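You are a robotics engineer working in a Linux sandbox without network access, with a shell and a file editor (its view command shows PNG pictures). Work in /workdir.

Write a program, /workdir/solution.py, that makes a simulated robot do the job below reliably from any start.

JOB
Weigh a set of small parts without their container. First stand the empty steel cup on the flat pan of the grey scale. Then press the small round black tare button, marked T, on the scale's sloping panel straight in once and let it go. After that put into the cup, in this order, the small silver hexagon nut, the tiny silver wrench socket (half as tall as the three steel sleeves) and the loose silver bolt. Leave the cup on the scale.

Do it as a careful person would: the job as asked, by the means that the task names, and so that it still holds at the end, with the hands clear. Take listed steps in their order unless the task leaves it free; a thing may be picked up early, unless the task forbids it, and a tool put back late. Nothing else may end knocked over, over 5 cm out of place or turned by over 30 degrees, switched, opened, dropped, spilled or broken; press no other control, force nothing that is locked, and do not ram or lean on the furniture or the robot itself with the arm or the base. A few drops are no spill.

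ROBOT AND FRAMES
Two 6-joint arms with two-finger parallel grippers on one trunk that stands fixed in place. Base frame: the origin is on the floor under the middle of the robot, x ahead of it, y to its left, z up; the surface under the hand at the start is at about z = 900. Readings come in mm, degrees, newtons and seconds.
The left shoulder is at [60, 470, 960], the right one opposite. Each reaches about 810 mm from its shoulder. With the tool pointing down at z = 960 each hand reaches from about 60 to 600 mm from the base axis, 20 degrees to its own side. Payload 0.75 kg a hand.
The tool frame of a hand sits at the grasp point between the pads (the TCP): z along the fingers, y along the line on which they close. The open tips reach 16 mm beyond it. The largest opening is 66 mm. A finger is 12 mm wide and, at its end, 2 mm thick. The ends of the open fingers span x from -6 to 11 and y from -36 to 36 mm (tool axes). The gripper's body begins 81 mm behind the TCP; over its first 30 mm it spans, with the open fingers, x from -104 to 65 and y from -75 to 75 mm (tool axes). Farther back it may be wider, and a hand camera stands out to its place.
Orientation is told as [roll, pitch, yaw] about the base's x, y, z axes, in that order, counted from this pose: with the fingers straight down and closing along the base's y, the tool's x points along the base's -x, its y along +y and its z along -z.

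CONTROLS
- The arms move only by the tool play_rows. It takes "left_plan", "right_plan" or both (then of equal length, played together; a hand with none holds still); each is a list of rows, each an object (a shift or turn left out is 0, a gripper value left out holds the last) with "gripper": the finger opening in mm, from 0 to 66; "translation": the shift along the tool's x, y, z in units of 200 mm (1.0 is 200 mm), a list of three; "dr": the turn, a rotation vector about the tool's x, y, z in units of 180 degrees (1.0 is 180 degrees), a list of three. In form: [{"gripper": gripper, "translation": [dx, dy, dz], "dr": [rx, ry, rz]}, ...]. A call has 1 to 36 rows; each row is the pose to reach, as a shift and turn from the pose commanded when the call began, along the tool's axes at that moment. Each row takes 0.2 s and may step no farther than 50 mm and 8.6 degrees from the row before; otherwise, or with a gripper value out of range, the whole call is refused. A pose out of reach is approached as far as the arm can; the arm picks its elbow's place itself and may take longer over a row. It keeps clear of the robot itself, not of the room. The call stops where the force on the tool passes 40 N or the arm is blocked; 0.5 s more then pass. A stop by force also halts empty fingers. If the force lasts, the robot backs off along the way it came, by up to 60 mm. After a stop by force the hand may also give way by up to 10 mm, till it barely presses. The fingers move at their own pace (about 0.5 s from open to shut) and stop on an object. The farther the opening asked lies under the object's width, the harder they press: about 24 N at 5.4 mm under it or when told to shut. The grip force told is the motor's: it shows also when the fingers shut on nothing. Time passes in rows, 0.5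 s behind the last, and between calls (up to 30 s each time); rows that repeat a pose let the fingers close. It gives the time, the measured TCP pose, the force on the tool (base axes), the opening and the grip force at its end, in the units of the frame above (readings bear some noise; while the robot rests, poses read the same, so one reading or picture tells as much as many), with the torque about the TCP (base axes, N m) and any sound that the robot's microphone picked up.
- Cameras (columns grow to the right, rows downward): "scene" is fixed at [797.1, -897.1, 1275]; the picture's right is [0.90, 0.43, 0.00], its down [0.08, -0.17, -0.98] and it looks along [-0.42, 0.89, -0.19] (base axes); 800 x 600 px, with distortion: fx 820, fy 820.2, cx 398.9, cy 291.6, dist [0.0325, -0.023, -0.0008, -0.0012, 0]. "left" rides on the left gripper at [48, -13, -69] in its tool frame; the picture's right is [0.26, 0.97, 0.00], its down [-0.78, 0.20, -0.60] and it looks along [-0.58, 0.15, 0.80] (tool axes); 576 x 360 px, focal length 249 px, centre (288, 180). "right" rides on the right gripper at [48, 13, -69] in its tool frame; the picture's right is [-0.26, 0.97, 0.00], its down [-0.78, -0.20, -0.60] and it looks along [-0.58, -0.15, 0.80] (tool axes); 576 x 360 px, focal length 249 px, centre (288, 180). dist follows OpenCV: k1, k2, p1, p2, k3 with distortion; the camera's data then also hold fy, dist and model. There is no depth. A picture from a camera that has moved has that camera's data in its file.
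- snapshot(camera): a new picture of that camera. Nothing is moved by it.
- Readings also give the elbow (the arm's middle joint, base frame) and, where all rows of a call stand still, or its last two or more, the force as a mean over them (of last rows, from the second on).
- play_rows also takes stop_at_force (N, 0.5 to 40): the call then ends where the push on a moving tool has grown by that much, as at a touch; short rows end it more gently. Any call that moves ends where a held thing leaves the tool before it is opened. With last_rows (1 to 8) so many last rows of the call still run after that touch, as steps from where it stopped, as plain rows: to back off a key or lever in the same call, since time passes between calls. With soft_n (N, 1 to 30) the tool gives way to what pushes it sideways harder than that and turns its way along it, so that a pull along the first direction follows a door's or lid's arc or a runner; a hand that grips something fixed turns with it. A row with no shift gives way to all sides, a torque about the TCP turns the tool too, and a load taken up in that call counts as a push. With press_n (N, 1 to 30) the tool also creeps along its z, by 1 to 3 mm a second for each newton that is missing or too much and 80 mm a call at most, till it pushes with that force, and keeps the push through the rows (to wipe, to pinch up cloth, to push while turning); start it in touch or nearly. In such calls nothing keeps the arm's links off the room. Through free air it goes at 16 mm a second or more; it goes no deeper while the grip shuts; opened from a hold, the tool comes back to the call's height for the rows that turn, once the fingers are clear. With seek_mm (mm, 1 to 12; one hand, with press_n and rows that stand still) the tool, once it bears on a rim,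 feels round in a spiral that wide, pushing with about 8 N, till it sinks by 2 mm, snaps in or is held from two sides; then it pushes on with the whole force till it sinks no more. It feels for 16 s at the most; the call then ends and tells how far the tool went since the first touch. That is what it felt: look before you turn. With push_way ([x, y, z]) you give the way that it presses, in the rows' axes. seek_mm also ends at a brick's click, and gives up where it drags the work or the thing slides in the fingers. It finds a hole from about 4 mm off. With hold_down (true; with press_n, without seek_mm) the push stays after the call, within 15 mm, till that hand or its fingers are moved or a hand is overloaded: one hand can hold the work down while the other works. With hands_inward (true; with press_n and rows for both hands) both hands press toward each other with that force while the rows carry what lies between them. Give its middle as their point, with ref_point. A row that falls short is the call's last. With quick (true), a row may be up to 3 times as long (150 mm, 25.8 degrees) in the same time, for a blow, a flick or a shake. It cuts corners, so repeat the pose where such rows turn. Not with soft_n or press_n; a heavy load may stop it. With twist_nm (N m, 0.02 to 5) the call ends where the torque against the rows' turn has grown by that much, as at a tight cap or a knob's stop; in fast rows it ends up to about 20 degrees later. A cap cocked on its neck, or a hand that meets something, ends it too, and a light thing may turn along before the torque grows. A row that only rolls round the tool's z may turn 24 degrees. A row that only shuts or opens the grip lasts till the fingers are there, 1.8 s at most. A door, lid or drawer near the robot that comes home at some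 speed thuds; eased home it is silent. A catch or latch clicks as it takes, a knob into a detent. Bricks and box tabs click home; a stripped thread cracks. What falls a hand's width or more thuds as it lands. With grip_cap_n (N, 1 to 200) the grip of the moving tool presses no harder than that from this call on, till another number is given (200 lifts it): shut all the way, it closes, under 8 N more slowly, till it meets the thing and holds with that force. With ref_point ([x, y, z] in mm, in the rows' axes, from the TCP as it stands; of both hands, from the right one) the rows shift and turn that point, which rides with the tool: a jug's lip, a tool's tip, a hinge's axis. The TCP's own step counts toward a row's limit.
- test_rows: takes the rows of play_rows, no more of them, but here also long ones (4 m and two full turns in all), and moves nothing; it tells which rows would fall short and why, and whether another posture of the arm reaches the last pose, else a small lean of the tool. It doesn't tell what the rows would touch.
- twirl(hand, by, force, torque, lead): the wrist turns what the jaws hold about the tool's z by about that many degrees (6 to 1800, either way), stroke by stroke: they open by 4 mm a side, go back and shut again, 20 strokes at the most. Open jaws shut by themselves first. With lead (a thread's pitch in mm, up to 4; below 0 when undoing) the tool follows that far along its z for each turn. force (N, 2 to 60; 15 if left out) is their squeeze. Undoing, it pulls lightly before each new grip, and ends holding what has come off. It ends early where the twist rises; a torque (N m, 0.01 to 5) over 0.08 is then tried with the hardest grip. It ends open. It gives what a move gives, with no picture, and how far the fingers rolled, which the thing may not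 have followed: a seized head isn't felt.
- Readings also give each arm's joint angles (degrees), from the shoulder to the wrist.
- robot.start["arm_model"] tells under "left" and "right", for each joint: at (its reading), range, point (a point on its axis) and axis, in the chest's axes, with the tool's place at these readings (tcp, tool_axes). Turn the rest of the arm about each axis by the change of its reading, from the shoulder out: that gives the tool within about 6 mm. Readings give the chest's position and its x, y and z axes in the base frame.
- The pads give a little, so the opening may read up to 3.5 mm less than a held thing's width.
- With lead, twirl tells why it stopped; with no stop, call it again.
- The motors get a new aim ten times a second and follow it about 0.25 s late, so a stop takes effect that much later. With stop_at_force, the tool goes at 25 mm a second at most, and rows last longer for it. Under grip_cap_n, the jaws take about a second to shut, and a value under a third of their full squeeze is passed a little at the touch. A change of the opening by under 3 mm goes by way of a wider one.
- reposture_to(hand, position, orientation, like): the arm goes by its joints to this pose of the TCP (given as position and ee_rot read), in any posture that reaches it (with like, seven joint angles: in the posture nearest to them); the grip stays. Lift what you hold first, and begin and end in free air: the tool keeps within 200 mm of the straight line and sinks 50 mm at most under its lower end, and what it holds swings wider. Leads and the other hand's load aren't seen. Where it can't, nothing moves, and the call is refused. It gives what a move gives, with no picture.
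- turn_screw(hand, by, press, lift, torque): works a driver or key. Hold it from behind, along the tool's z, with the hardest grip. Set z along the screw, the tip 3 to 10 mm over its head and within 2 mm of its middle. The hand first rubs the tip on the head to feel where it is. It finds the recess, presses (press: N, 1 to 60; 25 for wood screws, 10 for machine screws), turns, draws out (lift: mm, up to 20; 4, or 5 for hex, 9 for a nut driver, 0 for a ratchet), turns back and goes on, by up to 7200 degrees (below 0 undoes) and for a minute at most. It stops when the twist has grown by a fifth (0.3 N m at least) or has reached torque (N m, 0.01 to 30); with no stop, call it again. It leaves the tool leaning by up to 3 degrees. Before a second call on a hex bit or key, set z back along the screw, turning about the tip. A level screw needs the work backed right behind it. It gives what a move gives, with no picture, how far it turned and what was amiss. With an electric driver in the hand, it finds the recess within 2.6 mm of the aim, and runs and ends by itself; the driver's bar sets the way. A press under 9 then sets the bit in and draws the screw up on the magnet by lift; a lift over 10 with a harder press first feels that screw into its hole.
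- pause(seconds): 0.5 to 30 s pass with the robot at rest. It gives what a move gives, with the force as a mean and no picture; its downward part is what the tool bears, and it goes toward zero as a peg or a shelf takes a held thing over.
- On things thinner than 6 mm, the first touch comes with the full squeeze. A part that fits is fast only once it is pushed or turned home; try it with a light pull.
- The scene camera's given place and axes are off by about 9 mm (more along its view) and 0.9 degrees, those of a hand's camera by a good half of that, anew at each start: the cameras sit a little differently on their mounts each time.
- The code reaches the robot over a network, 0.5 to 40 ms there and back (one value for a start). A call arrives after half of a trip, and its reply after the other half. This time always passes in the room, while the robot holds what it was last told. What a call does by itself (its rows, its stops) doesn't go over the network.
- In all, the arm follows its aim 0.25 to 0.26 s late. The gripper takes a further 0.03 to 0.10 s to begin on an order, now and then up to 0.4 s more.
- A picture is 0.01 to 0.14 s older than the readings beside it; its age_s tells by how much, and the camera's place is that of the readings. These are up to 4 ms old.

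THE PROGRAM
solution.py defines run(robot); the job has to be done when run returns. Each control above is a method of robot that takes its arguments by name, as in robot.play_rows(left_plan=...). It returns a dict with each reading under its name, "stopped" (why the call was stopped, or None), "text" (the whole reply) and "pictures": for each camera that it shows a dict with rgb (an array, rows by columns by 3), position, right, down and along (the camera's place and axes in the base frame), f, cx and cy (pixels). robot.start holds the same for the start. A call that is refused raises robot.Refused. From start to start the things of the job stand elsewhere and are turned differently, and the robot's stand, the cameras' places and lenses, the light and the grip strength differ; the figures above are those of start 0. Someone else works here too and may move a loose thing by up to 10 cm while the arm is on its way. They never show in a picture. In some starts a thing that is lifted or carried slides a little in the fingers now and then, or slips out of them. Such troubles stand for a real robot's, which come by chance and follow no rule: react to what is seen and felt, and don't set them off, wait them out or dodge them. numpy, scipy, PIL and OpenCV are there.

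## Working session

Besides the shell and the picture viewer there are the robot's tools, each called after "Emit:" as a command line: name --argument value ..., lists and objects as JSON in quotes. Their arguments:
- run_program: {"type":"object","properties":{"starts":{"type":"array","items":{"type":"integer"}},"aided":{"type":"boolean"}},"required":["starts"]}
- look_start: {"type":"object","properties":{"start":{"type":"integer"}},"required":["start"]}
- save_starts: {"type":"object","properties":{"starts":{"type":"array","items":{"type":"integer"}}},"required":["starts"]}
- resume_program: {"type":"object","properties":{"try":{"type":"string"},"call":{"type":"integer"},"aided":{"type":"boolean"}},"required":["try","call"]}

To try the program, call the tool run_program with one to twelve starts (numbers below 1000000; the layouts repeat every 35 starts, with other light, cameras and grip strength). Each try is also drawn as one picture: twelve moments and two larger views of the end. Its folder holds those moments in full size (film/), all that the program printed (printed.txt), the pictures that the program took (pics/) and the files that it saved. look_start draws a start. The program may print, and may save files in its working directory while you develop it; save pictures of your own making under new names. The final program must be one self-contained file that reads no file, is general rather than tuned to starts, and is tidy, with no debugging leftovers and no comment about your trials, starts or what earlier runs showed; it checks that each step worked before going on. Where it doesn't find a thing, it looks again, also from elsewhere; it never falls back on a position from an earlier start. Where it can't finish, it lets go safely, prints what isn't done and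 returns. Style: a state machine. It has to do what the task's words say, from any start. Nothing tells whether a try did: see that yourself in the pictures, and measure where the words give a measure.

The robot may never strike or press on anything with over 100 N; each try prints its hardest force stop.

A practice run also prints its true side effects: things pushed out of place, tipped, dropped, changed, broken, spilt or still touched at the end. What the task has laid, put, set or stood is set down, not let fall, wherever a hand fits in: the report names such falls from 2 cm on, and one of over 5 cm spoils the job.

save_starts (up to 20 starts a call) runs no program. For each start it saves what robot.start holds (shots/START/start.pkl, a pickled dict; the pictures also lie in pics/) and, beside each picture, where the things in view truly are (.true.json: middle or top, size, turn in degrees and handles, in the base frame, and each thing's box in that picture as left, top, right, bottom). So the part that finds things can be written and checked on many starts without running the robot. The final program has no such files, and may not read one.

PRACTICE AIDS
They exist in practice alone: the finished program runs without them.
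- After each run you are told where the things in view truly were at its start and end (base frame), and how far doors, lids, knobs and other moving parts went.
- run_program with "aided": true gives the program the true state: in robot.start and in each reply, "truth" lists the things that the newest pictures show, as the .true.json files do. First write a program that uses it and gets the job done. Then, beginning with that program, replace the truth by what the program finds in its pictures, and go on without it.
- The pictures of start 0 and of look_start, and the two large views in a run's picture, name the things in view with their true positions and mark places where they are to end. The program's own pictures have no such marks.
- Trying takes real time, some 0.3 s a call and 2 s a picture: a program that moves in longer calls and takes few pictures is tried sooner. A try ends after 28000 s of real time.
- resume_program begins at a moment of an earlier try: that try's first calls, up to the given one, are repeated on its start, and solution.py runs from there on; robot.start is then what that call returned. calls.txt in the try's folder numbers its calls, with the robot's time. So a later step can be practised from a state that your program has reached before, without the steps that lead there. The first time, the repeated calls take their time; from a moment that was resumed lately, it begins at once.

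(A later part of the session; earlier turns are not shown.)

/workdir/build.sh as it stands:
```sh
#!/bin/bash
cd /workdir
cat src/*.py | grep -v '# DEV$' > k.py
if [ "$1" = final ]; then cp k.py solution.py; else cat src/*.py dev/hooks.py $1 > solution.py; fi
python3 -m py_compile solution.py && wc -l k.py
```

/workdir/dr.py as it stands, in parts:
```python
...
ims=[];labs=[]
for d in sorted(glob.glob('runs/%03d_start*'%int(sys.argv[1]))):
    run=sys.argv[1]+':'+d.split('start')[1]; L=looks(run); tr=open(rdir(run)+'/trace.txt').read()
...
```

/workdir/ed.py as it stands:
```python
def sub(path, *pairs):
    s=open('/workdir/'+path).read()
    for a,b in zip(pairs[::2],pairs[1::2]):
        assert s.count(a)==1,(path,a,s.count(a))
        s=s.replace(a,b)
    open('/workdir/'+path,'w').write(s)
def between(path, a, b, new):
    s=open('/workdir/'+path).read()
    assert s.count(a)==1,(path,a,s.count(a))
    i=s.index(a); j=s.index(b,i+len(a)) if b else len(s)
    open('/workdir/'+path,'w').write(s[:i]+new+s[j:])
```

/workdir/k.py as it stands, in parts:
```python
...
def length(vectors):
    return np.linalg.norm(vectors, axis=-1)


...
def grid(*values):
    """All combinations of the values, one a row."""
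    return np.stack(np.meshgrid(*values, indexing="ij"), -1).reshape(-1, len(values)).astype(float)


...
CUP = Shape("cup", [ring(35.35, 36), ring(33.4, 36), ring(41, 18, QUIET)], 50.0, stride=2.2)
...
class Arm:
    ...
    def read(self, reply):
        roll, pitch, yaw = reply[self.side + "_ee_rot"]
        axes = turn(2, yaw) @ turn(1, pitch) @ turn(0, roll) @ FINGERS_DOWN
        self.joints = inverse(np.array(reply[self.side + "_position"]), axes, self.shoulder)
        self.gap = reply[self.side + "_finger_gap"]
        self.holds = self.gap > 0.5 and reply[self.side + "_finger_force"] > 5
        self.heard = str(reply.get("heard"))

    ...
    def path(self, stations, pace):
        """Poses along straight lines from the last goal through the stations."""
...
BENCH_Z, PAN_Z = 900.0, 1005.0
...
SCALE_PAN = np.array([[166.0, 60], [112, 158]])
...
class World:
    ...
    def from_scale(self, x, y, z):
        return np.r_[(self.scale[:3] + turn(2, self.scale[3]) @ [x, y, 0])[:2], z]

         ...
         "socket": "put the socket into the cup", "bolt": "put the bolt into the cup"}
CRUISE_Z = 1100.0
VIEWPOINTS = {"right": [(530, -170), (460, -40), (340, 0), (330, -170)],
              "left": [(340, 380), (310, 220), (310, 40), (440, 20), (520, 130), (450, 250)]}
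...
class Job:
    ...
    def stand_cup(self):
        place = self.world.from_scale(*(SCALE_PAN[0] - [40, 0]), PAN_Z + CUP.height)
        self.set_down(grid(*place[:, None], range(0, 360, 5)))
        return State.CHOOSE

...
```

```bash
cd /workdir && python3 au.py 21
```

```text
21:248 | ev c 0.94/0.19 n 1.21 s 0.80/0.13 b 1.25/0.16 | fit cu 0.77 bu 0.64 nu 0.90 so 0.53 bo 0.85 | fall n 29>13 s 34>23 b 42>28 | end n r8 z13 t0 s r18 z23 t0 b r1 z28 t25 cupshift 2 | room 1.9 3.2 5.0 | disp 89.2/99.0 | clicks 1 dz 3.3 | setbacks 0
21:250 | ev c 0.47/0.17 n 1.30/0.07 s 1.00/0.25 b 1.06/0.28 | fit cu 0.71 bu 0.64 nu 0.89 so 0.54 bo 0.71 | fall n 28>13 s 33>23 b 35>27 | end n r15 z13 t0 s r17 z23 t0 b r1 z27 t27 cupshift 0 | room 2.5 2.9 3.6 | disp 90.7/99.4 | clicks 1 dz 3.8 | setbacks 1
21:258 | ev c 1.14/0.11 n 1.38/0.01 s 0.89/0.11 b 0.96/0.09 | fit cu 0.68 bu 0.61 nu 0.88 so 0.86 bo 0.75 | fall n 28>13 s 30>23 b 35>27 | end n r12 z13 t0 s r18 z23 t0 b r0 z27 t23 cupshift 5 | room 1.4 3.7 2.4 | disp 88.4/99.6 | clicks 1 dz 3.9 | setbacks 1
21:263 | ev c 0.57/0.10 n 1.26/0.17 s 1.19/0.21 b 0.86/0.20 | fit cu 0.63 bu 0.57 nu 0.88 so 0.73 bo 0.40 | fall n 24>13 s 27>23 b 38>31 | end n r12 z13 t0 s r17 z23 t0 b r5 z31 t30 cupshift 6 | room 1.5 4.0 4.5 | disp 89.1/99.6 | clicks 1 dz 4.5 | setbacks 0
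21:267 | ev c 0.82/0.11 n 1.00/0.07 s 1.08/0.18 b 1.03/0.20 | fit cu 0.67 bu 0.68 nu 0.89 so 0.69 bo 0.88 | fall n 30>13 s 34>23 b 43>29 | end n r15 z13 t0 s r17 z23 t0 b r3 z29 t65 cupshift 2 | room 3.1 4.2 4.9 | disp 89.5/99.8 | clicks 1 dz 4.5 | setbacks 0
21:270 | ev c 1.04/0.06 n 1.39/0.15 s 0.99/0.22 b 0.95/0.22 | fit cu 0.66 bu 0.71 nu 0.82 so 0.59 bo 0.62 | fall n 29>13 s 35>23 b 39>28 | end n r11 z13 t0 s r18 z23 t0 b r1 z28 t22 cupshift 2 | room 2.6 2.9 4.1 | disp 89.9/99.7 | clicks 1 dz 2.9 | setbacks 1
21:272 | ev c 0.83/0.07 n 1.33/0.07 s 1.55/0.09 b 1.26/0.29 | fit cu 0.71 bu 0.74 nu 0.88 so 0.93 bo 0.59 | fall n 26>13 s 34>23 b 36>27 | end n r10 z13 t0 s r17 z23 t0 b r1 z27 t24 cupshift 3 | room 1.6 4.2 3.4 | disp 90.1/99.3 | clicks 1 dz 3.9 | setbacks 1
21:274 | ev c 0.84/0.02 n 1.23/0.12 s 0.97/0.29 b 0.97/0.66 | fit cu 0.67 bu 0.74 nu 0.90 so 0.77 bo 0.70 | fall n 28>13 s 34>23 b 36>28 | end n r10 z13 t0 s r19 z23 t0 b r1 z28 t23 cupshift 1 | room 2.4 3.7 2.5 | disp 89.5/99.5 | clicks 1 dz 4.2 | setbacks 0
```

View /tmp/a.png

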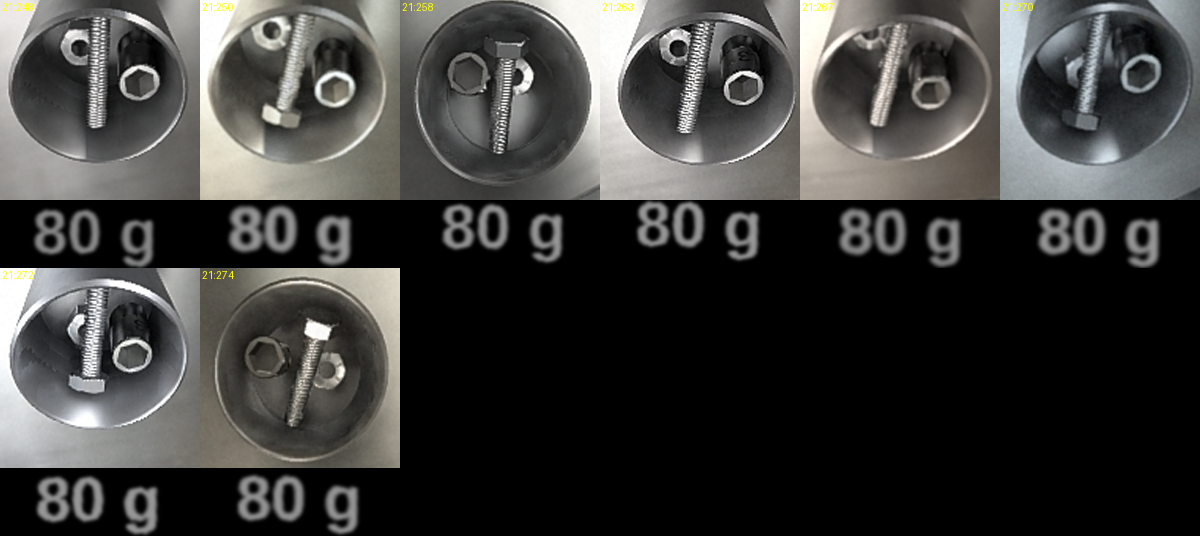

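```bash
cd /workdir && python3 - <<'E'
from ed import *
sub('src/g_job.py','''        place = self.world.from_scale(*(SCALE_PAN[0] - [40, 0]), PAN_Z + CUP.height)
''','''        """Stand the cup as near the pan's middle as lets the hand reach down into it."""
        shifts = grid([-40, -60], range(-90, 91, 30))
        places = np.array([self.world.from_scale(*(SCALE_PAN[0] + shift), PAN_Z + CUP.height) for shift in shifts])
        stretch = np.maximum(length(places - self.left.shoulder) - EASY_REACH, 0)
        place = places[np.argmin(length(shifts) + 5 * stretch)]
''','''CRUISE_Z = 1100.0
''','''CRUISE_Z, EASY_REACH = 1100.0, 535.0
''')
E
./build.sh final && awk 'length>120{print FILENAME": "FNR": "length}' solution.py; python3 -m pyflakes solution.py 2>&1 | head; grep -n -i -E 'trace|truth|DEV|open\(|pickle|start [0-9]|trial|debug' solution.py
python3 - <<'E'
import ast,re,collections
src=open('/workdir/solution.py').read()
t=ast.parse(src)
defs=set()
for n in ast.walk(t):
    if isinstance(n,(ast.FunctionDef,ast.ClassDef)): defs.add(n.name)
    if isinstance(n,ast.Name) and isinstance(n.ctx,ast.Store): defs.add(n.id)
    if isinstance(n,ast.Attribute) and isinstance(n.ctx,ast.Store): defs.add(n.attr)
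    if isinstance(n,ast.arg): defs.add(n.arg)
used=set()
for n in ast.walk(t):
    if isinstance(n,ast.Name) and isinstance(n.ctx,ast.Load): used.add(n.id)
    if isinstance(n,ast.Attribute) and isinstance(n.ctx,ast.Load): used.add(n.attr)
print('unused',sorted(defs-used))
for f in ast.walk(t):
    if isinstance(f,ast.FunctionDef):
        st={n.id for n in ast.walk(f) if isinstance(n,ast.Name) and isinstance(n.ctx,ast.Store)}|{a.arg for a in f.args.args}
        ld={n.id for n in ast.walk(f) if isinstance(n,ast.Name) and isinstance(n.ctx,ast.Load)}
        if st-ld-{'_','self'}: print(f.name,st-ld-{'_','self'})
E
python3 - <<'E'
import sys; sys.path.insert(0,'/workdir')
from k import *
sh=np.array([60,470,960.])
for pan in [(510,300),(510,500),(560,250),(610,400),(560,200),(610,300),(610,250),(660,450)]:
    shifts=grid([-40,-60],range(-90,91,30)); places=np.c_[shifts+pan,np.full(len(shifts),1055)]
    st=np.maximum(length(places-sh)-EASY_REACH,0); i=np.argmin(length(shifts)+5*st); print(pan,shifts[i],length(places[i]-sh).round())
E
```

```text
1306 k.py
python3.13: No module named pyflakes
unused ['_', '__init__', 'approach', 'check', 'choose', 'fill', 'grasp', 'recover', 'relay', 'stand_cup', 'tare', 'withdraw']
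(510, 300) [-40.   0.] 454.0
(510, 500) [-40.   0.] 422.0
(560, 250) [-40.   0.] 519.0
(610, 400) [-40.   0.] 523.0
(560, 200) [-40.  30.] 527.0
(610, 300) [-60.   0.] 527.0
(610, 250) [-60.  30.] 534.0
(660, 450) [-60.   0.] 549.0
```

Emit:
run_program --starts '[1000,1001,1002,1003,1004,1005,1006,1007,1008,1009,1010,1011]'

```text
start 1000: the program ran to its end; ended at 326 s after 150 calls; force stops 0; side effects: none; picture: runs/022_start1000/film.png
truly, at the start (base frame, mm): steel cup middle [581.0, 162.0, 925.0], turned -95.0 degrees; parts scale pan top [510.0, 400.0, 1005.0], turned -90.0 degrees; parts scale tare button middle [346.0, 340.0, 964.0], slid to -0.0 (shut 0.0, open 2.0); nut middle [390.0, 96.0, 904.0], turned -81.0 degrees; socket middle [294.0, 35.0, 914.0], turned 25.0 degrees; bolt middle [507.0, 15.0, 909.0], turned 157.0 degrees; parts scale middle [490.0, 400.0, 1110.0], turned -90.0 degrees; vee block middle [575.0, -430.0, 944.0], turned -86.0 degrees; setup block middle [565.0, -675.0, 934.0], turned 2.0 degrees; vee block middle [560.0, -275.0, 922.0], turned -2.0 degrees; left bench drawer middle [444.0, 371.0, 754.0], slid to 0.0 (shut 0.0, open 360.0); steel sleeve middle [550.0, -180.0, 927.0], turned -90.0 degrees
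truly, at the end (base frame, mm): steel cup middle [475.0, 403.0, 1030.0], turned -68.0 degrees; parts scale pan top [510.0, 400.0, 1005.0], turned -90.0 degrees; parts scale tare button middle [346.0, 340.0, 964.0], slid to -0.0 (shut 0.0, open 2.0); parts scale middle [490.0, 400.0, 1110.0], turned -90.0 degrees; hand brush middle [339.0, 700.0, 939.0], turned 0.0 degrees; vee block middle [575.0, -430.0, 944.0], turned -86.0 degrees; setup block middle [565.0, -675.0, 934.0], turned 2.0 degrees; vee block middle [560.0, -275.0, 922.0], turned -2.0 degrees; wire wheel deburrer plug middle [600.0, 737.0, 985.0], turned 0.0 degrees; steel sleeve middle [550.0, -180.0, 927.0], turned -90.0 degrees
truly, parts that move: parts scale tare button slides from 0 (shut) to 2 (open) mm: -0 at the start, -0 to 2 on the way, -0 at the end; left bench drawer slides from 0 (shut) to 360 (open) mm: 0 at the start, 0 to 0 on the way, 0 at the end; ink pad lid turns from 0 (shut) to 175 (open) degrees: -0 at the start, -0 to -0 on the way, -0 at the end; wire wheel turns from 0 (shut) to 360 (open) degrees: 0 at the start, 0 to 0 on the way, 0 at the end; deburrer power button slides from 0 (shut) to 4 (open) mm: -0 at the start, -0 to -0 on the way, -0 at the end

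start 1001: the program ran to its end; ended at 362 s after 169 calls; force stops 0; side effects: none; picture: runs/022_start1001/film.png
truly, at the start (base frame, mm): steel cup middle [492.0, 61.0, 925.0], turned -177.0 degrees; parts scale pan top [560.0, 350.0, 1005.0], turned -90.0 degrees; parts scale tare button middle [396.0, 290.0, 964.0], slid to -0.0 (shut 0.0, open 2.0); nut middle [460.0, 130.0, 904.0], turned -12.0 degrees; socket middle [358.0, -58.0, 914.0], turned -144.0 degrees; bolt middle [496.0, -75.0, 909.0], turned 99.0 degrees; parts scale middle [540.0, 350.0, 1110.0], turned -90.0 degrees; vee block middle [625.0, -480.0, 944.0], turned -86.0 degrees; vee block middle [610.0, -325.0, 922.0], turned -2.0 degrees; steel sleeve middle [600.0, -230.0, 927.0], turned -90.0 degrees; right bench drawer middle [494.0, -469.0, 754.0], slid to 0.0 (shut 0.0, open 360.0)
truly, at the end (base frame, mm): parts scale tare button middle [396.0, 290.0, 964.0], slid to -0.0 (shut 0.0, open 2.0); parts scale middle [540.0, 350.0, 1110.0], turned -90.0 degrees; vee block middle [625.0, -480.0, 944.0], turned -86.0 degrees; vee block middle [610.0, -325.0, 922.0], turned -2.0 degrees; safety goggles middle [500.0, 500.0, 756.0], turned -90.0 degrees; steel sleeve middle [600.0, -230.0, 927.0], turned -90.0 degrees; right bench drawer middle [494.0, -469.0, 754.0], slid to 0.0 (shut 0.0, open 360.0); wire wheel deburrer plug middle [650.0, 687.0, 985.0], turned 0.0 degrees
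truly, parts that move: parts scale tare button slides from 0 (shut) to 2 (open) mm: -0 at the start, -0 to 2 on the way, -0 at the end; right bench drawer slides from 0 (shut) to 360 (open) mm: 0 at the start, 0 to 0 on the way, 0 at the end; left bench drawer slides from 0 (shut) to 360 (open) mm: 0 at the start, 0 to 0 on the way, 0 at the end; deburrer power button slides from 0 (shut) to 4 (open) mm: -0 at the start, -0 to -0 on the way, -0 at the end; ink pad lid turns from 0 (shut) to 175 (open) degrees: -0 at the start, -0 to -0 on the way, -0 at the end
approach: the nut is not where it was

start 1002: the program ran to its end; ended at 313 s after 149 calls; force stops 0; side effects: none; picture: runs/022_start1002/film.png
truly, at the start (base frame, mm): steel cup middle [516.0, 190.0, 925.0], turned -8.0 degrees; parts scale pan top [560.0, 450.0, 1005.0], turned -90.0 degrees; parts scale tare button middle [396.0, 390.0, 964.0], slid to -0.0 (shut 0.0, open 2.0); nut middle [505.0, 260.0, 904.0], turned 3.0 degrees; socket middle [402.0, 85.0, 914.0], turned 12.0 degrees; bolt middle [503.0, 23.0, 909.0], turned -159.0 degrees; parts scale middle [540.0, 450.0, 1110.0], turned -90.0 degrees; vee block middle [625.0, -380.0, 944.0], turned -86.0 degrees; setup block middle [615.0, -625.0, 934.0], turned 2.0 degrees
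truly, at the end (base frame, mm): steel cup middle [519.0, 448.0, 1030.0], turned 18.0 degrees; parts scale tare button middle [396.0, 390.0, 964.0], slid to -0.0 (shut 0.0, open 2.0); socket middle [529.0, 462.0, 1023.0], turned 65.0 degrees; bolt middle [517.0, 445.0, 1029.0], turned -48.0 degrees; parts scale middle [540.0, 450.0, 1110.0], turned -90.0 degrees; vee block middle [625.0, -380.0, 944.0], turned -86.0 degrees; setup block middle [615.0, -625.0, 934.0], turned 2.0 degrees; left bench drawer middle [494.0, 421.0, 754.0], slid to 0.0 (shut 0.0, open 360.0); right bench drawer middle [494.0, -369.0, 754.0], slid to 0.0 (shut 0.0, open 360.0); vee block middle [610.0, -225.0, 922.0], turned -2.0 degrees
truly, parts that move: parts scale tare button slides from 0 (shut) to 2 (open) mm: -0 at the start, -0 to 2 on the way, -0 at the end; left bench drawer slides from 0 (shut) to 360 (open) mm: 0 at the start, 0 to 0 on the way, 0 at the end; right bench drawer slides from 0 (shut) to 360 (open) mm: 0 at the start, 0 to 0 on the way, 0 at the end; ink pad lid turns from 0 (shut) to 175 (open) degrees: -0 at the start, -0 to -0 on the way, -0 at the end; deburrer power button slides from 0 (shut) to 4 (open) mm: -0 at the start, -0 to -0 on the way, -0 at the end; wire wheel turns from 0 (shut) to 360 (open) degrees: 0 at the start, 0 to 0 on the way, 0 at the end

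start 1003: the program ran to its end; ended at 309 s after 150 calls; force stops 0; side effects: none; picture: runs/022_start1003/film.png
truly, at the start (base frame, mm): steel cup middle [412.0, 73.0, 925.0], turned -34.0 degrees; parts scale pan top [510.0, 400.0, 1005.0], turned -90.0 degrees; parts scale tare button middle [346.0, 340.0, 964.0], slid to -0.0 (shut 0.0, open 2.0); nut middle [279.0, 235.0, 904.0], turned -17.0 degrees; socket middle [284.0, 130.0, 914.0], turned 113.0 degrees; bolt middle [392.0, -39.0, 909.0], turned -82.0 degrees; parts scale middle [490.0, 400.0, 1110.0], turned -90.0 degrees; vee block middle [575.0, -430.0, 944.0], turned -86.0 degrees; setup block middle [565.0, -675.0, 934.0], turned 2.0 degrees; steel sleeve middle [550.0, -180.0, 927.0], turned -90.0 degrees
truly, at the end (base frame, mm): steel cup middle [471.0, 404.0, 1030.0], turned 7.0 degrees; parts scale pan top [510.0, 400.0, 1005.0], turned -90.0 degrees; parts scale tare button middle [346.0, 340.0, 964.0], slid to -0.0 (shut 0.0, open 2.0); parts scale middle [490.0, 400.0, 1110.0], turned -90.0 degrees; hand brush middle [339.0, 700.0, 939.0], turned 0.0 degrees; vee block middle [575.0, -430.0, 944.0], turned -86.0 degrees; setup block middle [565.0, -675.0, 934.0], turned 2.0 degrees; wire wheel deburrer plug middle [600.0, 737.0, 985.0], turned 0.0 degrees; steel sleeve middle [550.0, -180.0, 927.0], turned -90.0 degrees
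truly, parts that move: parts scale tare button slides from 0 (shut) to 2 (open) mm: -0 at the start, -0 to 2.1 on the way, -0 at the end; ink pad lid turns from 0 (shut) to 175 (open) degrees: -0 at the start, -0 to -0 on the way, -0 at the end; deburrer power button slides from 0 (shut) to 4 (open) mm: -0 at the start, -0 to -0 on the way, -0 at the end; wire wheel turns from 0 (shut) to 360 (open) degrees: 0 at the start, 0 to 0 on the way, 0 at the end; left bench drawer slides from 0 (shut) to 360 (open) mm: 0 at the start, 0 to 0 on the way, 0 at the end

start 1004: the program ran to its end; ended at 435 s after 191 calls; force stops 0; side effects: none; picture: runs/022_start1004/film.png
truly, at the start (base frame, mm): steel cup middle [377.0, -3.0, 925.0], turned 74.0 degrees; parts scale pan top [510.0, 300.0, 1005.0], turned -90.0 degrees; parts scale tare button middle [346.0, 240.0, 964.0], slid to -0.0 (shut 0.0, open 2.0); nut middle [463.0, -41.0, 904.0], turned 80.0 degrees; socket middle [502.0, -54.0, 914.0], turned 56.0 degrees; bolt middle [452.0, -187.0, 909.0], turned -45.0 degrees; parts scale middle [490.0, 300.0, 1110.0], turned -90.0 degrees; cracked sleeve middle [548.0, -160.0, 927.0], turned -50.0 degrees; steel sleeve middle [555.0, -220.0, 927.0], turned -70.0 degrees; steel sleeve middle [550.0, -280.0, 927.0], turned -90.0 degrees
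truly, at the end (base frame, mm): steel cup middle [473.0, 303.0, 1030.0], turned 113.0 degrees; parts scale pan top [510.0, 300.0, 1005.0], turned -90.0 degrees; parts scale tare button middle [346.0, 240.0, 964.0], slid to -0.0 (shut 0.0, open 2.0); hand brush middle [339.0, 600.0, 939.0], turned 0.0 degrees; parts scale middle [490.0, 300.0, 1110.0], turned -90.0 degrees; vee block middle [575.0, -530.0, 944.0], turned -86.0 degrees; vee block middle [560.0, -375.0, 922.0], turned -2.0 degrees; wire wheel deburrer plug middle [600.0, 637.0, 985.0], turned 0.0 degrees; steel sleeve middle [550.0, -280.0, 927.0], turned -90.0 degrees; steel sleeve middle [555.0, -220.0, 927.0], turned -70.0 degrees; setup block middle [565.0, -775.0, 934.0], turned 2.0 degrees; wire wheel deburrer cord middle [682.0, 555.0, 908.0]; cracked sleeve middle [548.0, -160.0, 927.0], turned -50.0 degrees
truly, parts that move: parts scale tare button slides from 0 (shut) to 2 (open) mm: -0 at the start, -0 to 2 on the way, -0 at the end; ink pad lid turns from 0 (shut) to 175 (open) degrees: -0 at the start, -0 to -0 on the way, -0 at the end
approach: the nut is not where it was

start 1005: the program ran to its end; ended at 328 s after 154 calls; force stops 0; side effects: none; picture: runs/022_start1005/film.png
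truly, at the start (base frame, mm): steel cup middle [539.0, 41.0, 925.0], turned -101.0 degrees; parts scale pan top [610.0, 400.0, 1005.0], turned -90.0 degrees; parts scale tare button middle [446.0, 340.0, 964.0], slid to -0.0 (shut 0.0, open 2.0); nut middle [404.0, 24.0, 904.0], turned 6.0 degrees; socket middle [439.0, 90.0, 914.0], turned 94.0 degrees; bolt middle [460.0, 14.0, 909.0], turned -74.0 degrees; parts scale middle [590.0, 400.0, 1110.0], turned -90.0 degrees; vee block middle [675.0, -430.0, 944.0], turned -86.0 degrees
truly, at the end (base frame, mm): steel cup middle [567.0, 398.0, 1030.0], turned -69.0 degrees; parts scale pan top [610.0, 400.0, 1005.0], turned -90.0 degrees; parts scale tare button middle [446.0, 340.0, 964.0], slid to -0.0 (shut 0.0, open 2.0); bolt middle [565.0, 398.0, 1027.0], turned 127.0 degrees; parts scale middle [590.0, 400.0, 1110.0], turned -90.0 degrees; vee block middle [675.0, -430.0, 944.0], turned -86.0 degrees
truly, parts that move: parts scale tare button slides from 0 (shut) to 2 (open) mm: -0 at the start, -0 to 2 on the way, -0 at the end; left bench drawer slides from 0 (shut) to 360 (open) mm: 0 at the start, 0 to 0 on the way, 0 at the end; ink pad lid turns from 0 (shut) to 175 (open) degrees: -0 at the start, -0 to -0 on the way, -0 at the end; deburrer power button slides from 0 (shut) to 4 (open) mm: -0 at the start, -0 to -0 on the way, -0 at the end; wire wheel turns from 0 (shut) to 360 (open) degrees: 0 at the start, 0 to 0 on the way, 0 at the end

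start 1006: the program ran to its end; ended at 367 s after 171 calls; force stops 0; side effects: none; picture: runs/022_start1006/film.png
truly, at the start (base frame, mm): steel cup middle [574.0, 167.0, 925.0], turned -161.0 degrees; parts scale pan top [510.0, 400.0, 1005.0], turned -90.0 degrees; parts scale tare button middle [346.0, 340.0, 964.0], slid to -0.0 (shut 0.0, open 2.0); nut middle [346.0, 127.0, 904.0], turned -63.0 degrees; socket middle [450.0, 164.0, 914.0], turned 52.0 degrees; bolt middle [461.0, -66.0, 909.0], turned -119.0 degrees; parts scale middle [490.0, 400.0, 1110.0], turned -90.0 degrees; vee block middle [575.0, -430.0, 944.0], turned -86.0 degrees; setup block middle [565.0, -675.0, 934.0], turned 2.0 degrees; vee block middle [560.0, -275.0, 922.0], turned -2.0 degrees; steel sleeve middle [550.0, -180.0, 927.0], turned -90.0 degrees
truly, at the end (base frame, mm): steel cup middle [471.0, 401.0, 1030.0], turned -133.0 degrees; parts scale pan top [510.0, 400.0, 1005.0], turned -90.0 degrees; parts scale tare button middle [346.0, 340.0, 964.0], slid to -0.0 (shut 0.0, open 2.0); parts scale middle [490.0, 400.0, 1110.0], turned -90.0 degrees; hand brush middle [339.0, 700.0, 939.0], turned 0.0 degrees; vee block middle [575.0, -430.0, 944.0], turned -86.0 degrees; vee block middle [560.0, -275.0, 922.0], turned -2.0 degrees; setup block middle [565.0, -675.0, 934.0], turned 2.0 degrees; wire wheel deburrer plug middle [600.0, 737.0, 985.0], turned 0.0 degrees; steel sleeve middle [550.0, -180.0, 927.0], turned -90.0 degrees
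truly, parts that move: parts scale tare button slides from 0 (shut) to 2 (open) mm: -0 at the start, -0 to 2 on the way, -0 at the end; left bench drawer slides from 0 (shut) to 360 (open) mm: 0 at the start, 0 to 0 on the way, 0 at the end; press ram slides from 0 (shut) to 40 (open) mm: 0 at the start, 0 to 0 on the way, 0 at the end; ink pad lid turns from 0 (shut) to 175 (open) degrees: -0 at the start, -0 to -0 on the way, -0 at the end; right bench drawer slides from 0 (shut) to 360 (open) mm: 0 at the start, 0 to 0 on the way, 0 at the end; wire wheel turns from 0 (shut) to 360 (open) degrees: 0 at the start, 0 to 0 on the way, 0 at the end

start 1007: the program ran to its end; ended at 397 s after 184 calls; force stops 0; side effects: none; picture: runs/022_start1007/film.png
truly, at the start (base frame, mm): steel cup middle [545.0, 155.0, 925.0], turned 113.0 degrees; parts scale pan top [610.0, 400.0, 1005.0], turned -90.0 degrees; parts scale tare button middle [446.0, 340.0, 964.0], slid to -0.0 (shut 0.0, open 2.0); nut middle [407.0, 81.0, 904.0], turned 107.0 degrees; socket middle [394.0, 25.0, 914.0], turned 94.0 degrees; bolt middle [494.0, 9.0, 909.0], turned -125.0 degrees; parts scale middle [590.0, 400.0, 1110.0], turned -90.0 degrees; vee block middle [675.0, -430.0, 944.0], turned -86.0 degrees
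truly, at the end (base frame, mm): steel cup middle [567.0, 399.0, 1030.0], turned 146.0 degrees; parts scale pan top [610.0, 400.0, 1005.0], turned -90.0 degrees; parts scale tare button middle [446.0, 340.0, 964.0], slid to -0.0 (shut 0.0, open 2.0); hand brush middle [439.0, 700.0, 939.0], turned 0.0 degrees; parts scale middle [590.0, 400.0, 1110.0], turned -90.0 degrees; vee block middle [675.0, -430.0, 944.0], turned -86.0 degrees
truly, parts that move: parts scale tare button slides from 0 (shut) to 2 (open) mm: -0 at the start, -0 to 2 on the way, -0 at the end; left bench drawer slides from 0 (shut) to 360 (open) mm: 0 at the start, 0 to 0 on the way, 0 at the end; ink pad lid turns from 0 (shut) to 175 (open) degrees: -0 at the start, -0 to -0 on the way, -0 at the end; deburrer power button slides from 0 (shut) to 4 (open) mm: -0 at the start, -0 to -0 on the way, -0 at the end
approach: the cup is not where it was

start 1008: the program ran to its end; ended at 310 s after 149 calls; force stops 0; side effects: none; picture: runs/022_start1008/film.png
truly, at the start (base frame, mm): steel cup middle [523.0, 158.0, 925.0], turned 135.0 degrees; parts scale pan top [510.0, 400.0, 1005.0], turned -90.0 degrees; parts scale tare button middle [346.0, 340.0, 964.0], slid to -0.0 (shut 0.0, open 2.0); nut middle [392.0, 186.0, 904.0], turned 79.0 degrees; socket middle [398.0, 129.0, 914.0], turned 132.0 degrees; bolt middle [390.0, -10.0, 909.0], turned -43.0 degrees; parts scale middle [490.0, 400.0, 1110.0], turned -90.0 degrees; vee block middle [575.0, -430.0, 944.0], turned -86.0 degrees; hand brush middle [339.0, 700.0, 939.0], turned 0.0 degrees; setup block middle [565.0, -675.0, 934.0], turned 2.0 degrees; vee block middle [560.0, -275.0, 922.0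], turned -2.0 degrees; steel sleeve middle [550.0, -180.0, 927.0], turned -90.0 degrees
truly, at the end (base frame, mm): steel cup middle [473.0, 403.0, 1030.0], turned 164.0 degrees; parts scale pan top [510.0, 400.0, 1005.0], turned -90.0 degrees; parts scale tare button middle [346.0, 340.0, 964.0], slid to -0.0 (shut 0.0, open 2.0); parts scale middle [490.0, 400.0, 1110.0], turned -90.0 degrees; hand brush middle [339.0, 700.0, 939.0], turned 0.0 degrees; vee block middle [575.0, -430.0, 944.0], turned -86.0 degrees; setup block middle [565.0, -675.0, 934.0], turned 2.0 degrees; vee block middle [560.0, -275.0, 922.0], turned -2.0 degrees; wire wheel deburrer plug middle [600.0, 737.0, 985.0], turned 0.0 degrees; steel sleeve middle [550.0, -180.0, 927.0], turned -90.0 degrees
truly, parts that move: parts scale tare button slides from 0 (shut) to 2 (open) mm: -0 at the start, -0 to 2.1 on the way, -0 at the end; ink pad lid turns from 0 (shut) to 175 (open) degrees: -0 at the start, -0 to -0 on the way, -0 at the end; deburrer power button slides from 0 (shut) to 4 (open) mm: -0 at the start, -0 to -0 on the way, -0 at the end

start 1009: the program ran to its end; ended at 306 s after 151 calls; force stops 0; side effects: none; picture: runs/022_start1009/film.png
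truly, at the start (base frame, mm): steel cup middle [538.0, 274.0, 925.0], turned -45.0 degrees; parts scale pan top [510.0, 500.0, 1005.0], turned -90.0 degrees; parts scale tare button middle [346.0, 440.0, 964.0], slid to -0.0 (shut 0.0, open 2.0); nut middle [305.0, 236.0, 904.0], turned -173.0 degrees; socket middle [390.0, 307.0, 914.0], turned 45.0 degrees; bolt middle [484.0, 31.0, 909.0], turned -93.0 degrees; parts scale middle [490.0, 500.0, 1110.0], turned -90.0 degrees; setup block middle [565.0, -575.0, 934.0], turned 2.0 degrees; vee block middle [575.0, -330.0, 944.0], turned -86.0 degrees; angle plate middle [585.0, -670.0, 957.0], turned -95.0 degrees; oil brush middle [620.0, 170.0, 907.0], turned 0.0 degrees
truly, at the end (base frame, mm): steel cup middle [475.0, 502.0, 1030.0], turned -16.0 degrees; parts scale pan top [510.0, 500.0, 1005.0], turned -90.0 degrees; parts scale tare button middle [346.0, 440.0, 964.0], slid to -0.0 (shut 0.0, open 2.0); parts scale middle [490.0, 500.0, 1110.0], turned -90.0 degrees; setup block middle [565.0, -575.0, 934.0], turned 2.0 degrees; vee block middle [575.0, -330.0, 944.0], turned -86.0 degrees; hand brush middle [339.0, 800.0, 939.0], turned 0.0 degrees; angle plate middle [585.0, -670.0, 957.0], turned -95.0 degrees; vee block middle [560.0, -175.0, 922.0], turned -2.0 degrees
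truly, parts that move: parts scale tare button slides from 0 (shut) to 2 (open) mm: -0 at the start, -0 to 2.1 on the way, -0 at the end; right bench drawer slides from 0 (shut) to 360 (open) mm: 0 at the start, 0 to 0 on the way, 0 at the end; ink pad lid turns from 0 (shut) to 175 (open) degrees: -0 at the start, -0 to -0 on the way, -0 at the end; wire wheel turns from 0 (shut) to 360 (open) degrees: 0 at the start, 0 to 0 on the way, 0 at the end

start 1010: the program ran to its end; ended at 395 s after 178 calls; force stops 0; side effects: none; picture: runs/022_start1010/film.png
truly, at the start (base frame, mm): steel cup middle [553.0, 114.0, 925.0], turned 74.0 degrees; parts scale pan top [560.0, 350.0, 1005.0], turned -90.0 degrees; parts scale tare button middle [396.0, 290.0, 964.0], slid to -0.0 (shut 0.0, open 2.0); nut middle [450.0, 128.0, 904.0], turned 175.0 degrees; socket middle [490.0, -82.0, 914.0], turned 126.0 degrees; bolt middle [507.0, -20.0, 909.0], turned 11.0 degrees; parts scale middle [540.0, 350.0, 1110.0], turned -90.0 degrees; vee block middle [625.0, -480.0, 944.0], turned -86.0 degrees; vee block middle [610.0, -325.0, 922.0], turned -2.0 degrees; right bench drawer middle [494.0, -469.0, 754.0], slid to 0.0 (shut 0.0, open 360.0); steel sleeve middle [600.0, -230.0, 927.0], turned -90.0 degrees
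truly, at the end (base frame, mm): steel cup middle [521.0, 350.0, 1030.0], turned 94.0 degrees; parts scale pan top [560.0, 350.0, 1005.0], turned -90.0 degrees; parts scale tare button middle [396.0, 290.0, 964.0], slid to -0.0 (shut 0.0, open 2.0); hand brush middle [389.0, 650.0, 939.0], turned 0.0 degrees; parts scale middle [540.0, 350.0, 1110.0], turned -90.0 degrees; vee block middle [625.0, -480.0, 944.0], turned -86.0 degrees; wire wheel deburrer plug middle [650.0, 687.0, 985.0], turned 0.0 degrees; steel sleeve middle [600.0, -230.0, 927.0], turned -90.0 degrees; right bench drawer middle [494.0, -469.0, 754.0], slid to 0.0 (shut 0.0, open 360.0)
truly, parts that move: parts scale tare button slides from 0 (shut) to 2 (open) mm: -0 at the start, -0 to 2 on the way, -0 at the end; right bench drawer slides from 0 (shut) to 360 (open) mm: 0 at the start, 0 to 0 on the way, 0 at the end; left bench drawer slides from 0 (shut) to 360 (open) mm: 0 at the start, 0 to 0 on the way, 0 at the end; ink pad lid turns from 0 (shut) to 175 (open) degrees: -0 at the start, -0 to -0 on the way, -0 at the end; wire wheel turns from 0 (shut) to 360 (open) degrees: 0 at the start, 0 to 0 on the way, 0 at the end

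start 1011: the program ran to its end; ended at 395 s after 187 calls; force stops 0; side effects: none; picture: runs/022_start1011/film.png
truly, at the start (base frame, mm): steel cup middle [428.0, 76.0, 925.0], turned 76.0 degrees; parts scale pan top [510.0, 300.0, 1005.0], turned -90.0 degrees; parts scale tare button middle [346.0, 240.0, 964.0], slid to -0.0 (shut 0.0, open 2.0); nut middle [263.0, -40.0, 904.0], turned 45.0 degrees; socket middle [287.0, 87.0, 914.0], turned -7.0 degrees; bolt middle [438.0, -162.0, 909.0], turned -31.0 degrees; parts scale middle [490.0, 300.0, 1110.0], turned -90.0 degrees; vee block middle [575.0, -530.0, 944.0], turned -86.0 degrees; vee block middle [560.0, -375.0, 922.0], turned -2.0 degrees; steel sleeve middle [550.0, -280.0, 927.0], turned -90.0 degrees; steel sleeve middle [555.0, -220.0, 927.0], turned -70.0 degrees; right bench drawer middle [444.0, -519.0, 754.0], slid to 0.0 (shut 0.0, open 360.0); left bench drawer middle [444.0, 271.0, 754.0], slid to 0.0 (shut 0.0, open 360.0)
truly, at the end (base frame, mm): steel cup middle [468.0, 300.0, 1030.0], turned 109.0 degrees; parts scale tare button middle [346.0, 240.0, 964.0], slid to -0.0 (shut 0.0, open 2.0); parts scale middle [490.0, 300.0, 1110.0], turned -90.0 degrees; vee block middle [575.0, -530.0, 944.0], turned -86.0 degrees; vee block middle [560.0, -375.0, 922.0], turned -2.0 degrees; wire wheel deburrer plug middle [600.0, 637.0, 985.0], turned 0.0 degrees; steel sleeve middle [550.0, -280.0, 927.0], turned -90.0 degrees; steel sleeve middle [555.0, -220.0, 927.0], turned -70.0 degrees; right bench drawer middle [444.0, -519.0, 754.0], slid to 0.0 (shut 0.0, open 360.0)
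truly, parts that move: parts scale tare button slides from 0 (shut) to 2 (open) mm: -0 at the start, -0 to 2 on the way, -0 at the end; right bench drawer slides from 0 (shut) to 360 (open) mm: 0 at the start, 0 to 0 on the way, 0 at the end; left bench drawer slides from 0 (shut) to 360 (open) mm: 0 at the start, 0 to 0 on the way, 0 at the end; ink pad lid turns from 0 (shut) to 175 (open) degrees: -0 at the start, -0 to -0 on the way, -0 at the end; deburrer power button slides from 0 (shut) to 4 (open) mm: -0 at the start, -0 to -0 on the way, -0 at the end
approach: the cup is not where it was
```

```bash
cd /workdir && ls runs/022_start1001 runs/022_start1001/pics | tail -30; tail -12 runs/022_start1001/calls.txt | cut -c1-200; grep -c click runs/022_start1001/calls.txt
```

```text
104_left.json
104_left.png
109_left.json
109_left.png
119_left.json
119_left.png
132_left.json
132_left.png
134_left.json
134_left.png
137_left.json
137_left.png
142_left.json
142_left.png
151_left.json
151_left.png
163_left.json
163_left.png
165_left.json
165_left.png
170_left.json
170_left.png
174_left.json
174_left.png
184_left.json
184_left.png
196_left.json
196_left.png
198_left.json
198_left.png
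158 340.7 s play_rows
159 342.0 s play_rows
160 344.0 s play_rows
161 344.9 s play_rows
162 346.8 s play_rows
163 347.7 s play_rows
164 350.2 s play_rows
165 351.6 s play_rows
166 351.6 s snapshot
167 355.8 s play_rows
168 355.8 s snapshot
169 361.6 s play_rows
0
```

View /workdir/runs/022_start1001/film.png

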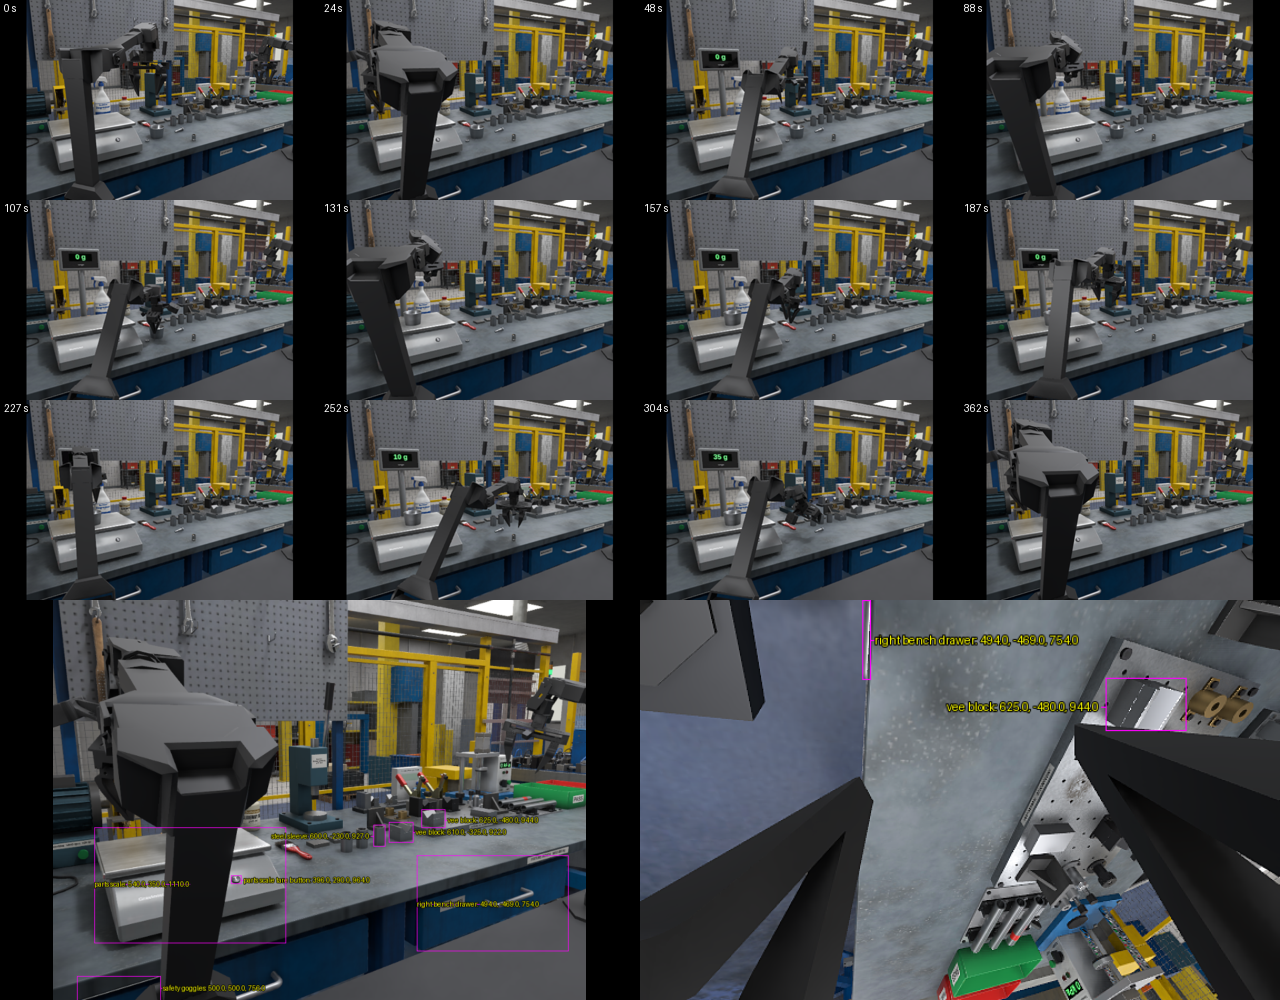

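```bash
cd /workdir && cat > fin.py <<'E'
import sys,glob,cv2,numpy as np
tiles=[]
for a in sys.argv[1:]:
  for d in sorted(glob.glob('runs/%03d_start*'%int(a)),key=lambda d:int(d.split('start')[1])):
    p=sorted(glob.glob(d+'/pics/*_left.png'))
    A,B=cv2.imread(p[-2]),cv2.imread(p[-1])
    g=B[...,1].astype(int)-np.maximum(B[...,0],B[...,2]); g=cv2.blur(np.float32(g>40),(25,13)); g[:,:150]=0; g[:,430:]=0
    y,x=np.unravel_index(g.argmax(),g.shape); y=max(y,20)
    D=cv2.resize(B[y-20:y+20,x-50:x+50],(300,120),interpolation=cv2.INTER_CUBIC)
    C=cv2.resize(A[0:200,188:388],(300,300),interpolation=cv2.INTER_CUBIC)
    T=np.vstack([C,D[15:-15]]); cv2.putText(T,d.split('start')[1],(3,16),0,0.6,(0,255,255),2); tiles.append(T)
    print(d, repr(open(d+'/printed.txt').read()))
while len(tiles)%4: tiles.append(tiles[0]*0)
cv2.imwrite('/tmp/f.png',np.vstack([np.hstack(tiles[i:i+4]) for i in range(0,len(tiles),4)]))
E
python3 fin.py 22
```

```text
runs/022_start1000 ''
runs/022_start1001 'approach: the nut is not where it was\n'
runs/022_start1002 ''
runs/022_start1003 ''
runs/022_start1004 'approach: the nut is not where it was\n'
runs/022_start1005 ''
runs/022_start1006 ''
runs/022_start1007 'approach: the cup is not where it was\n'
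runs/022_start1008 ''
runs/022_start1009 ''
runs/022_start1010 ''
runs/022_start1011 'approach: the cup is not where it was\n'
```

View /tmp/f.png

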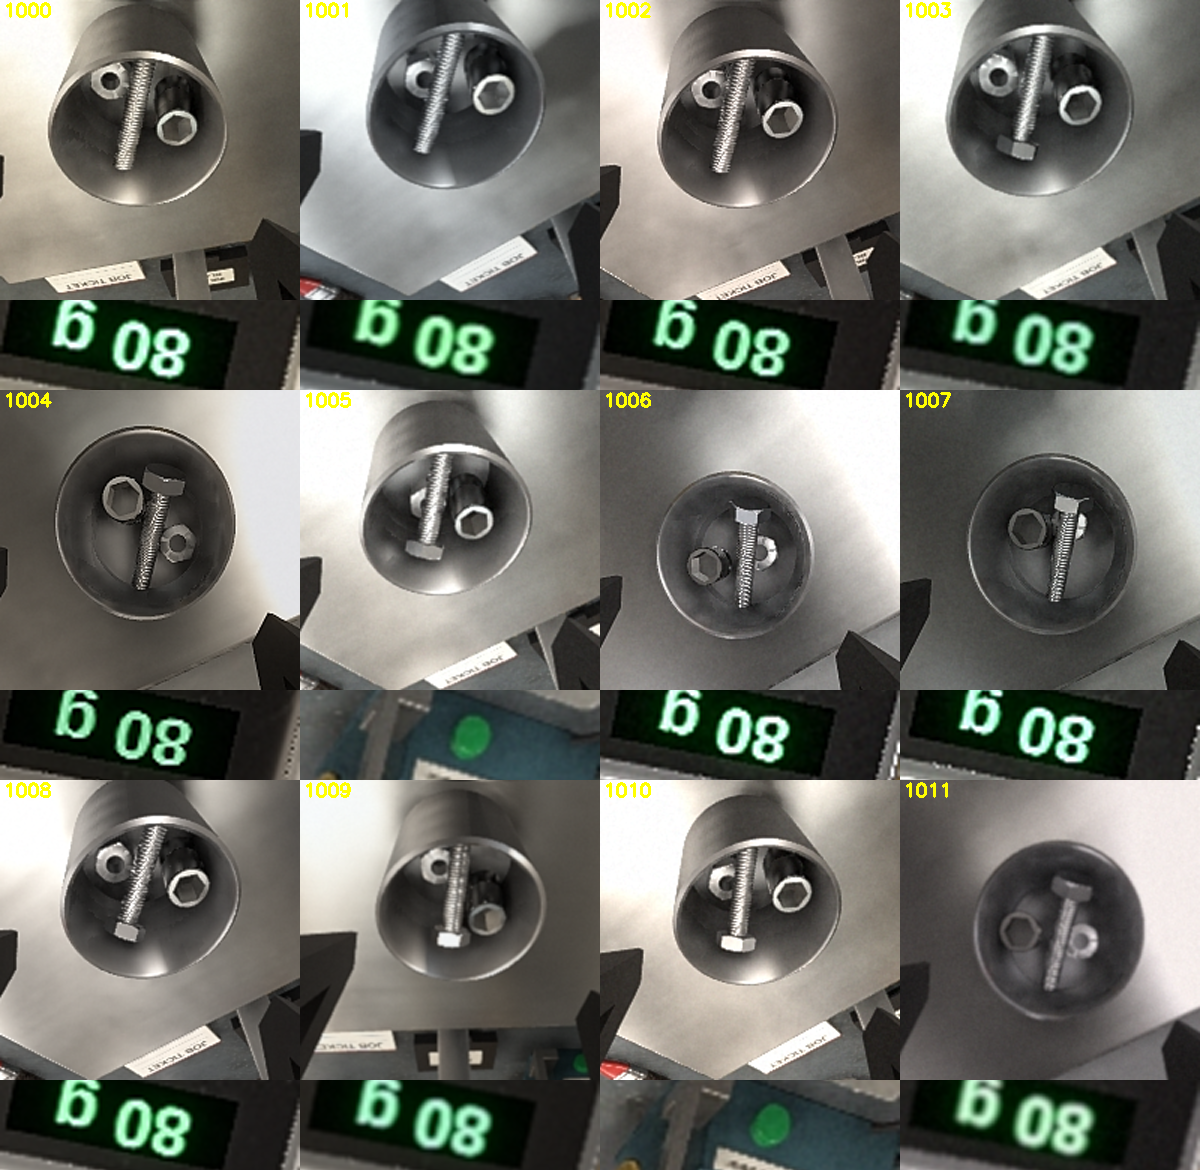

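```bash
cd /workdir && python3 - <<'E'
from ed import *
sub('fin.py',"g=cv2.blur(np.float32(g>40),(25,13))","g=cv2.blur(np.float32((g>15)&(B[...,1]>150)),(55,21))*cv2.blur(np.float32(B.max(axis=2)<45),(75,35))","D[15:-15]","D[15:-15][::-1,::-1]")
E
python3 fin.py 22 >/dev/null && python3 -c "
import cv2,numpy as np
I=cv2.imread('/tmp/f.png'); cv2.imwrite('/tmp/g.png',np.hstack([I[390:780,300:600],I[780:,600:900]]))"
```

```text
(no output)
```

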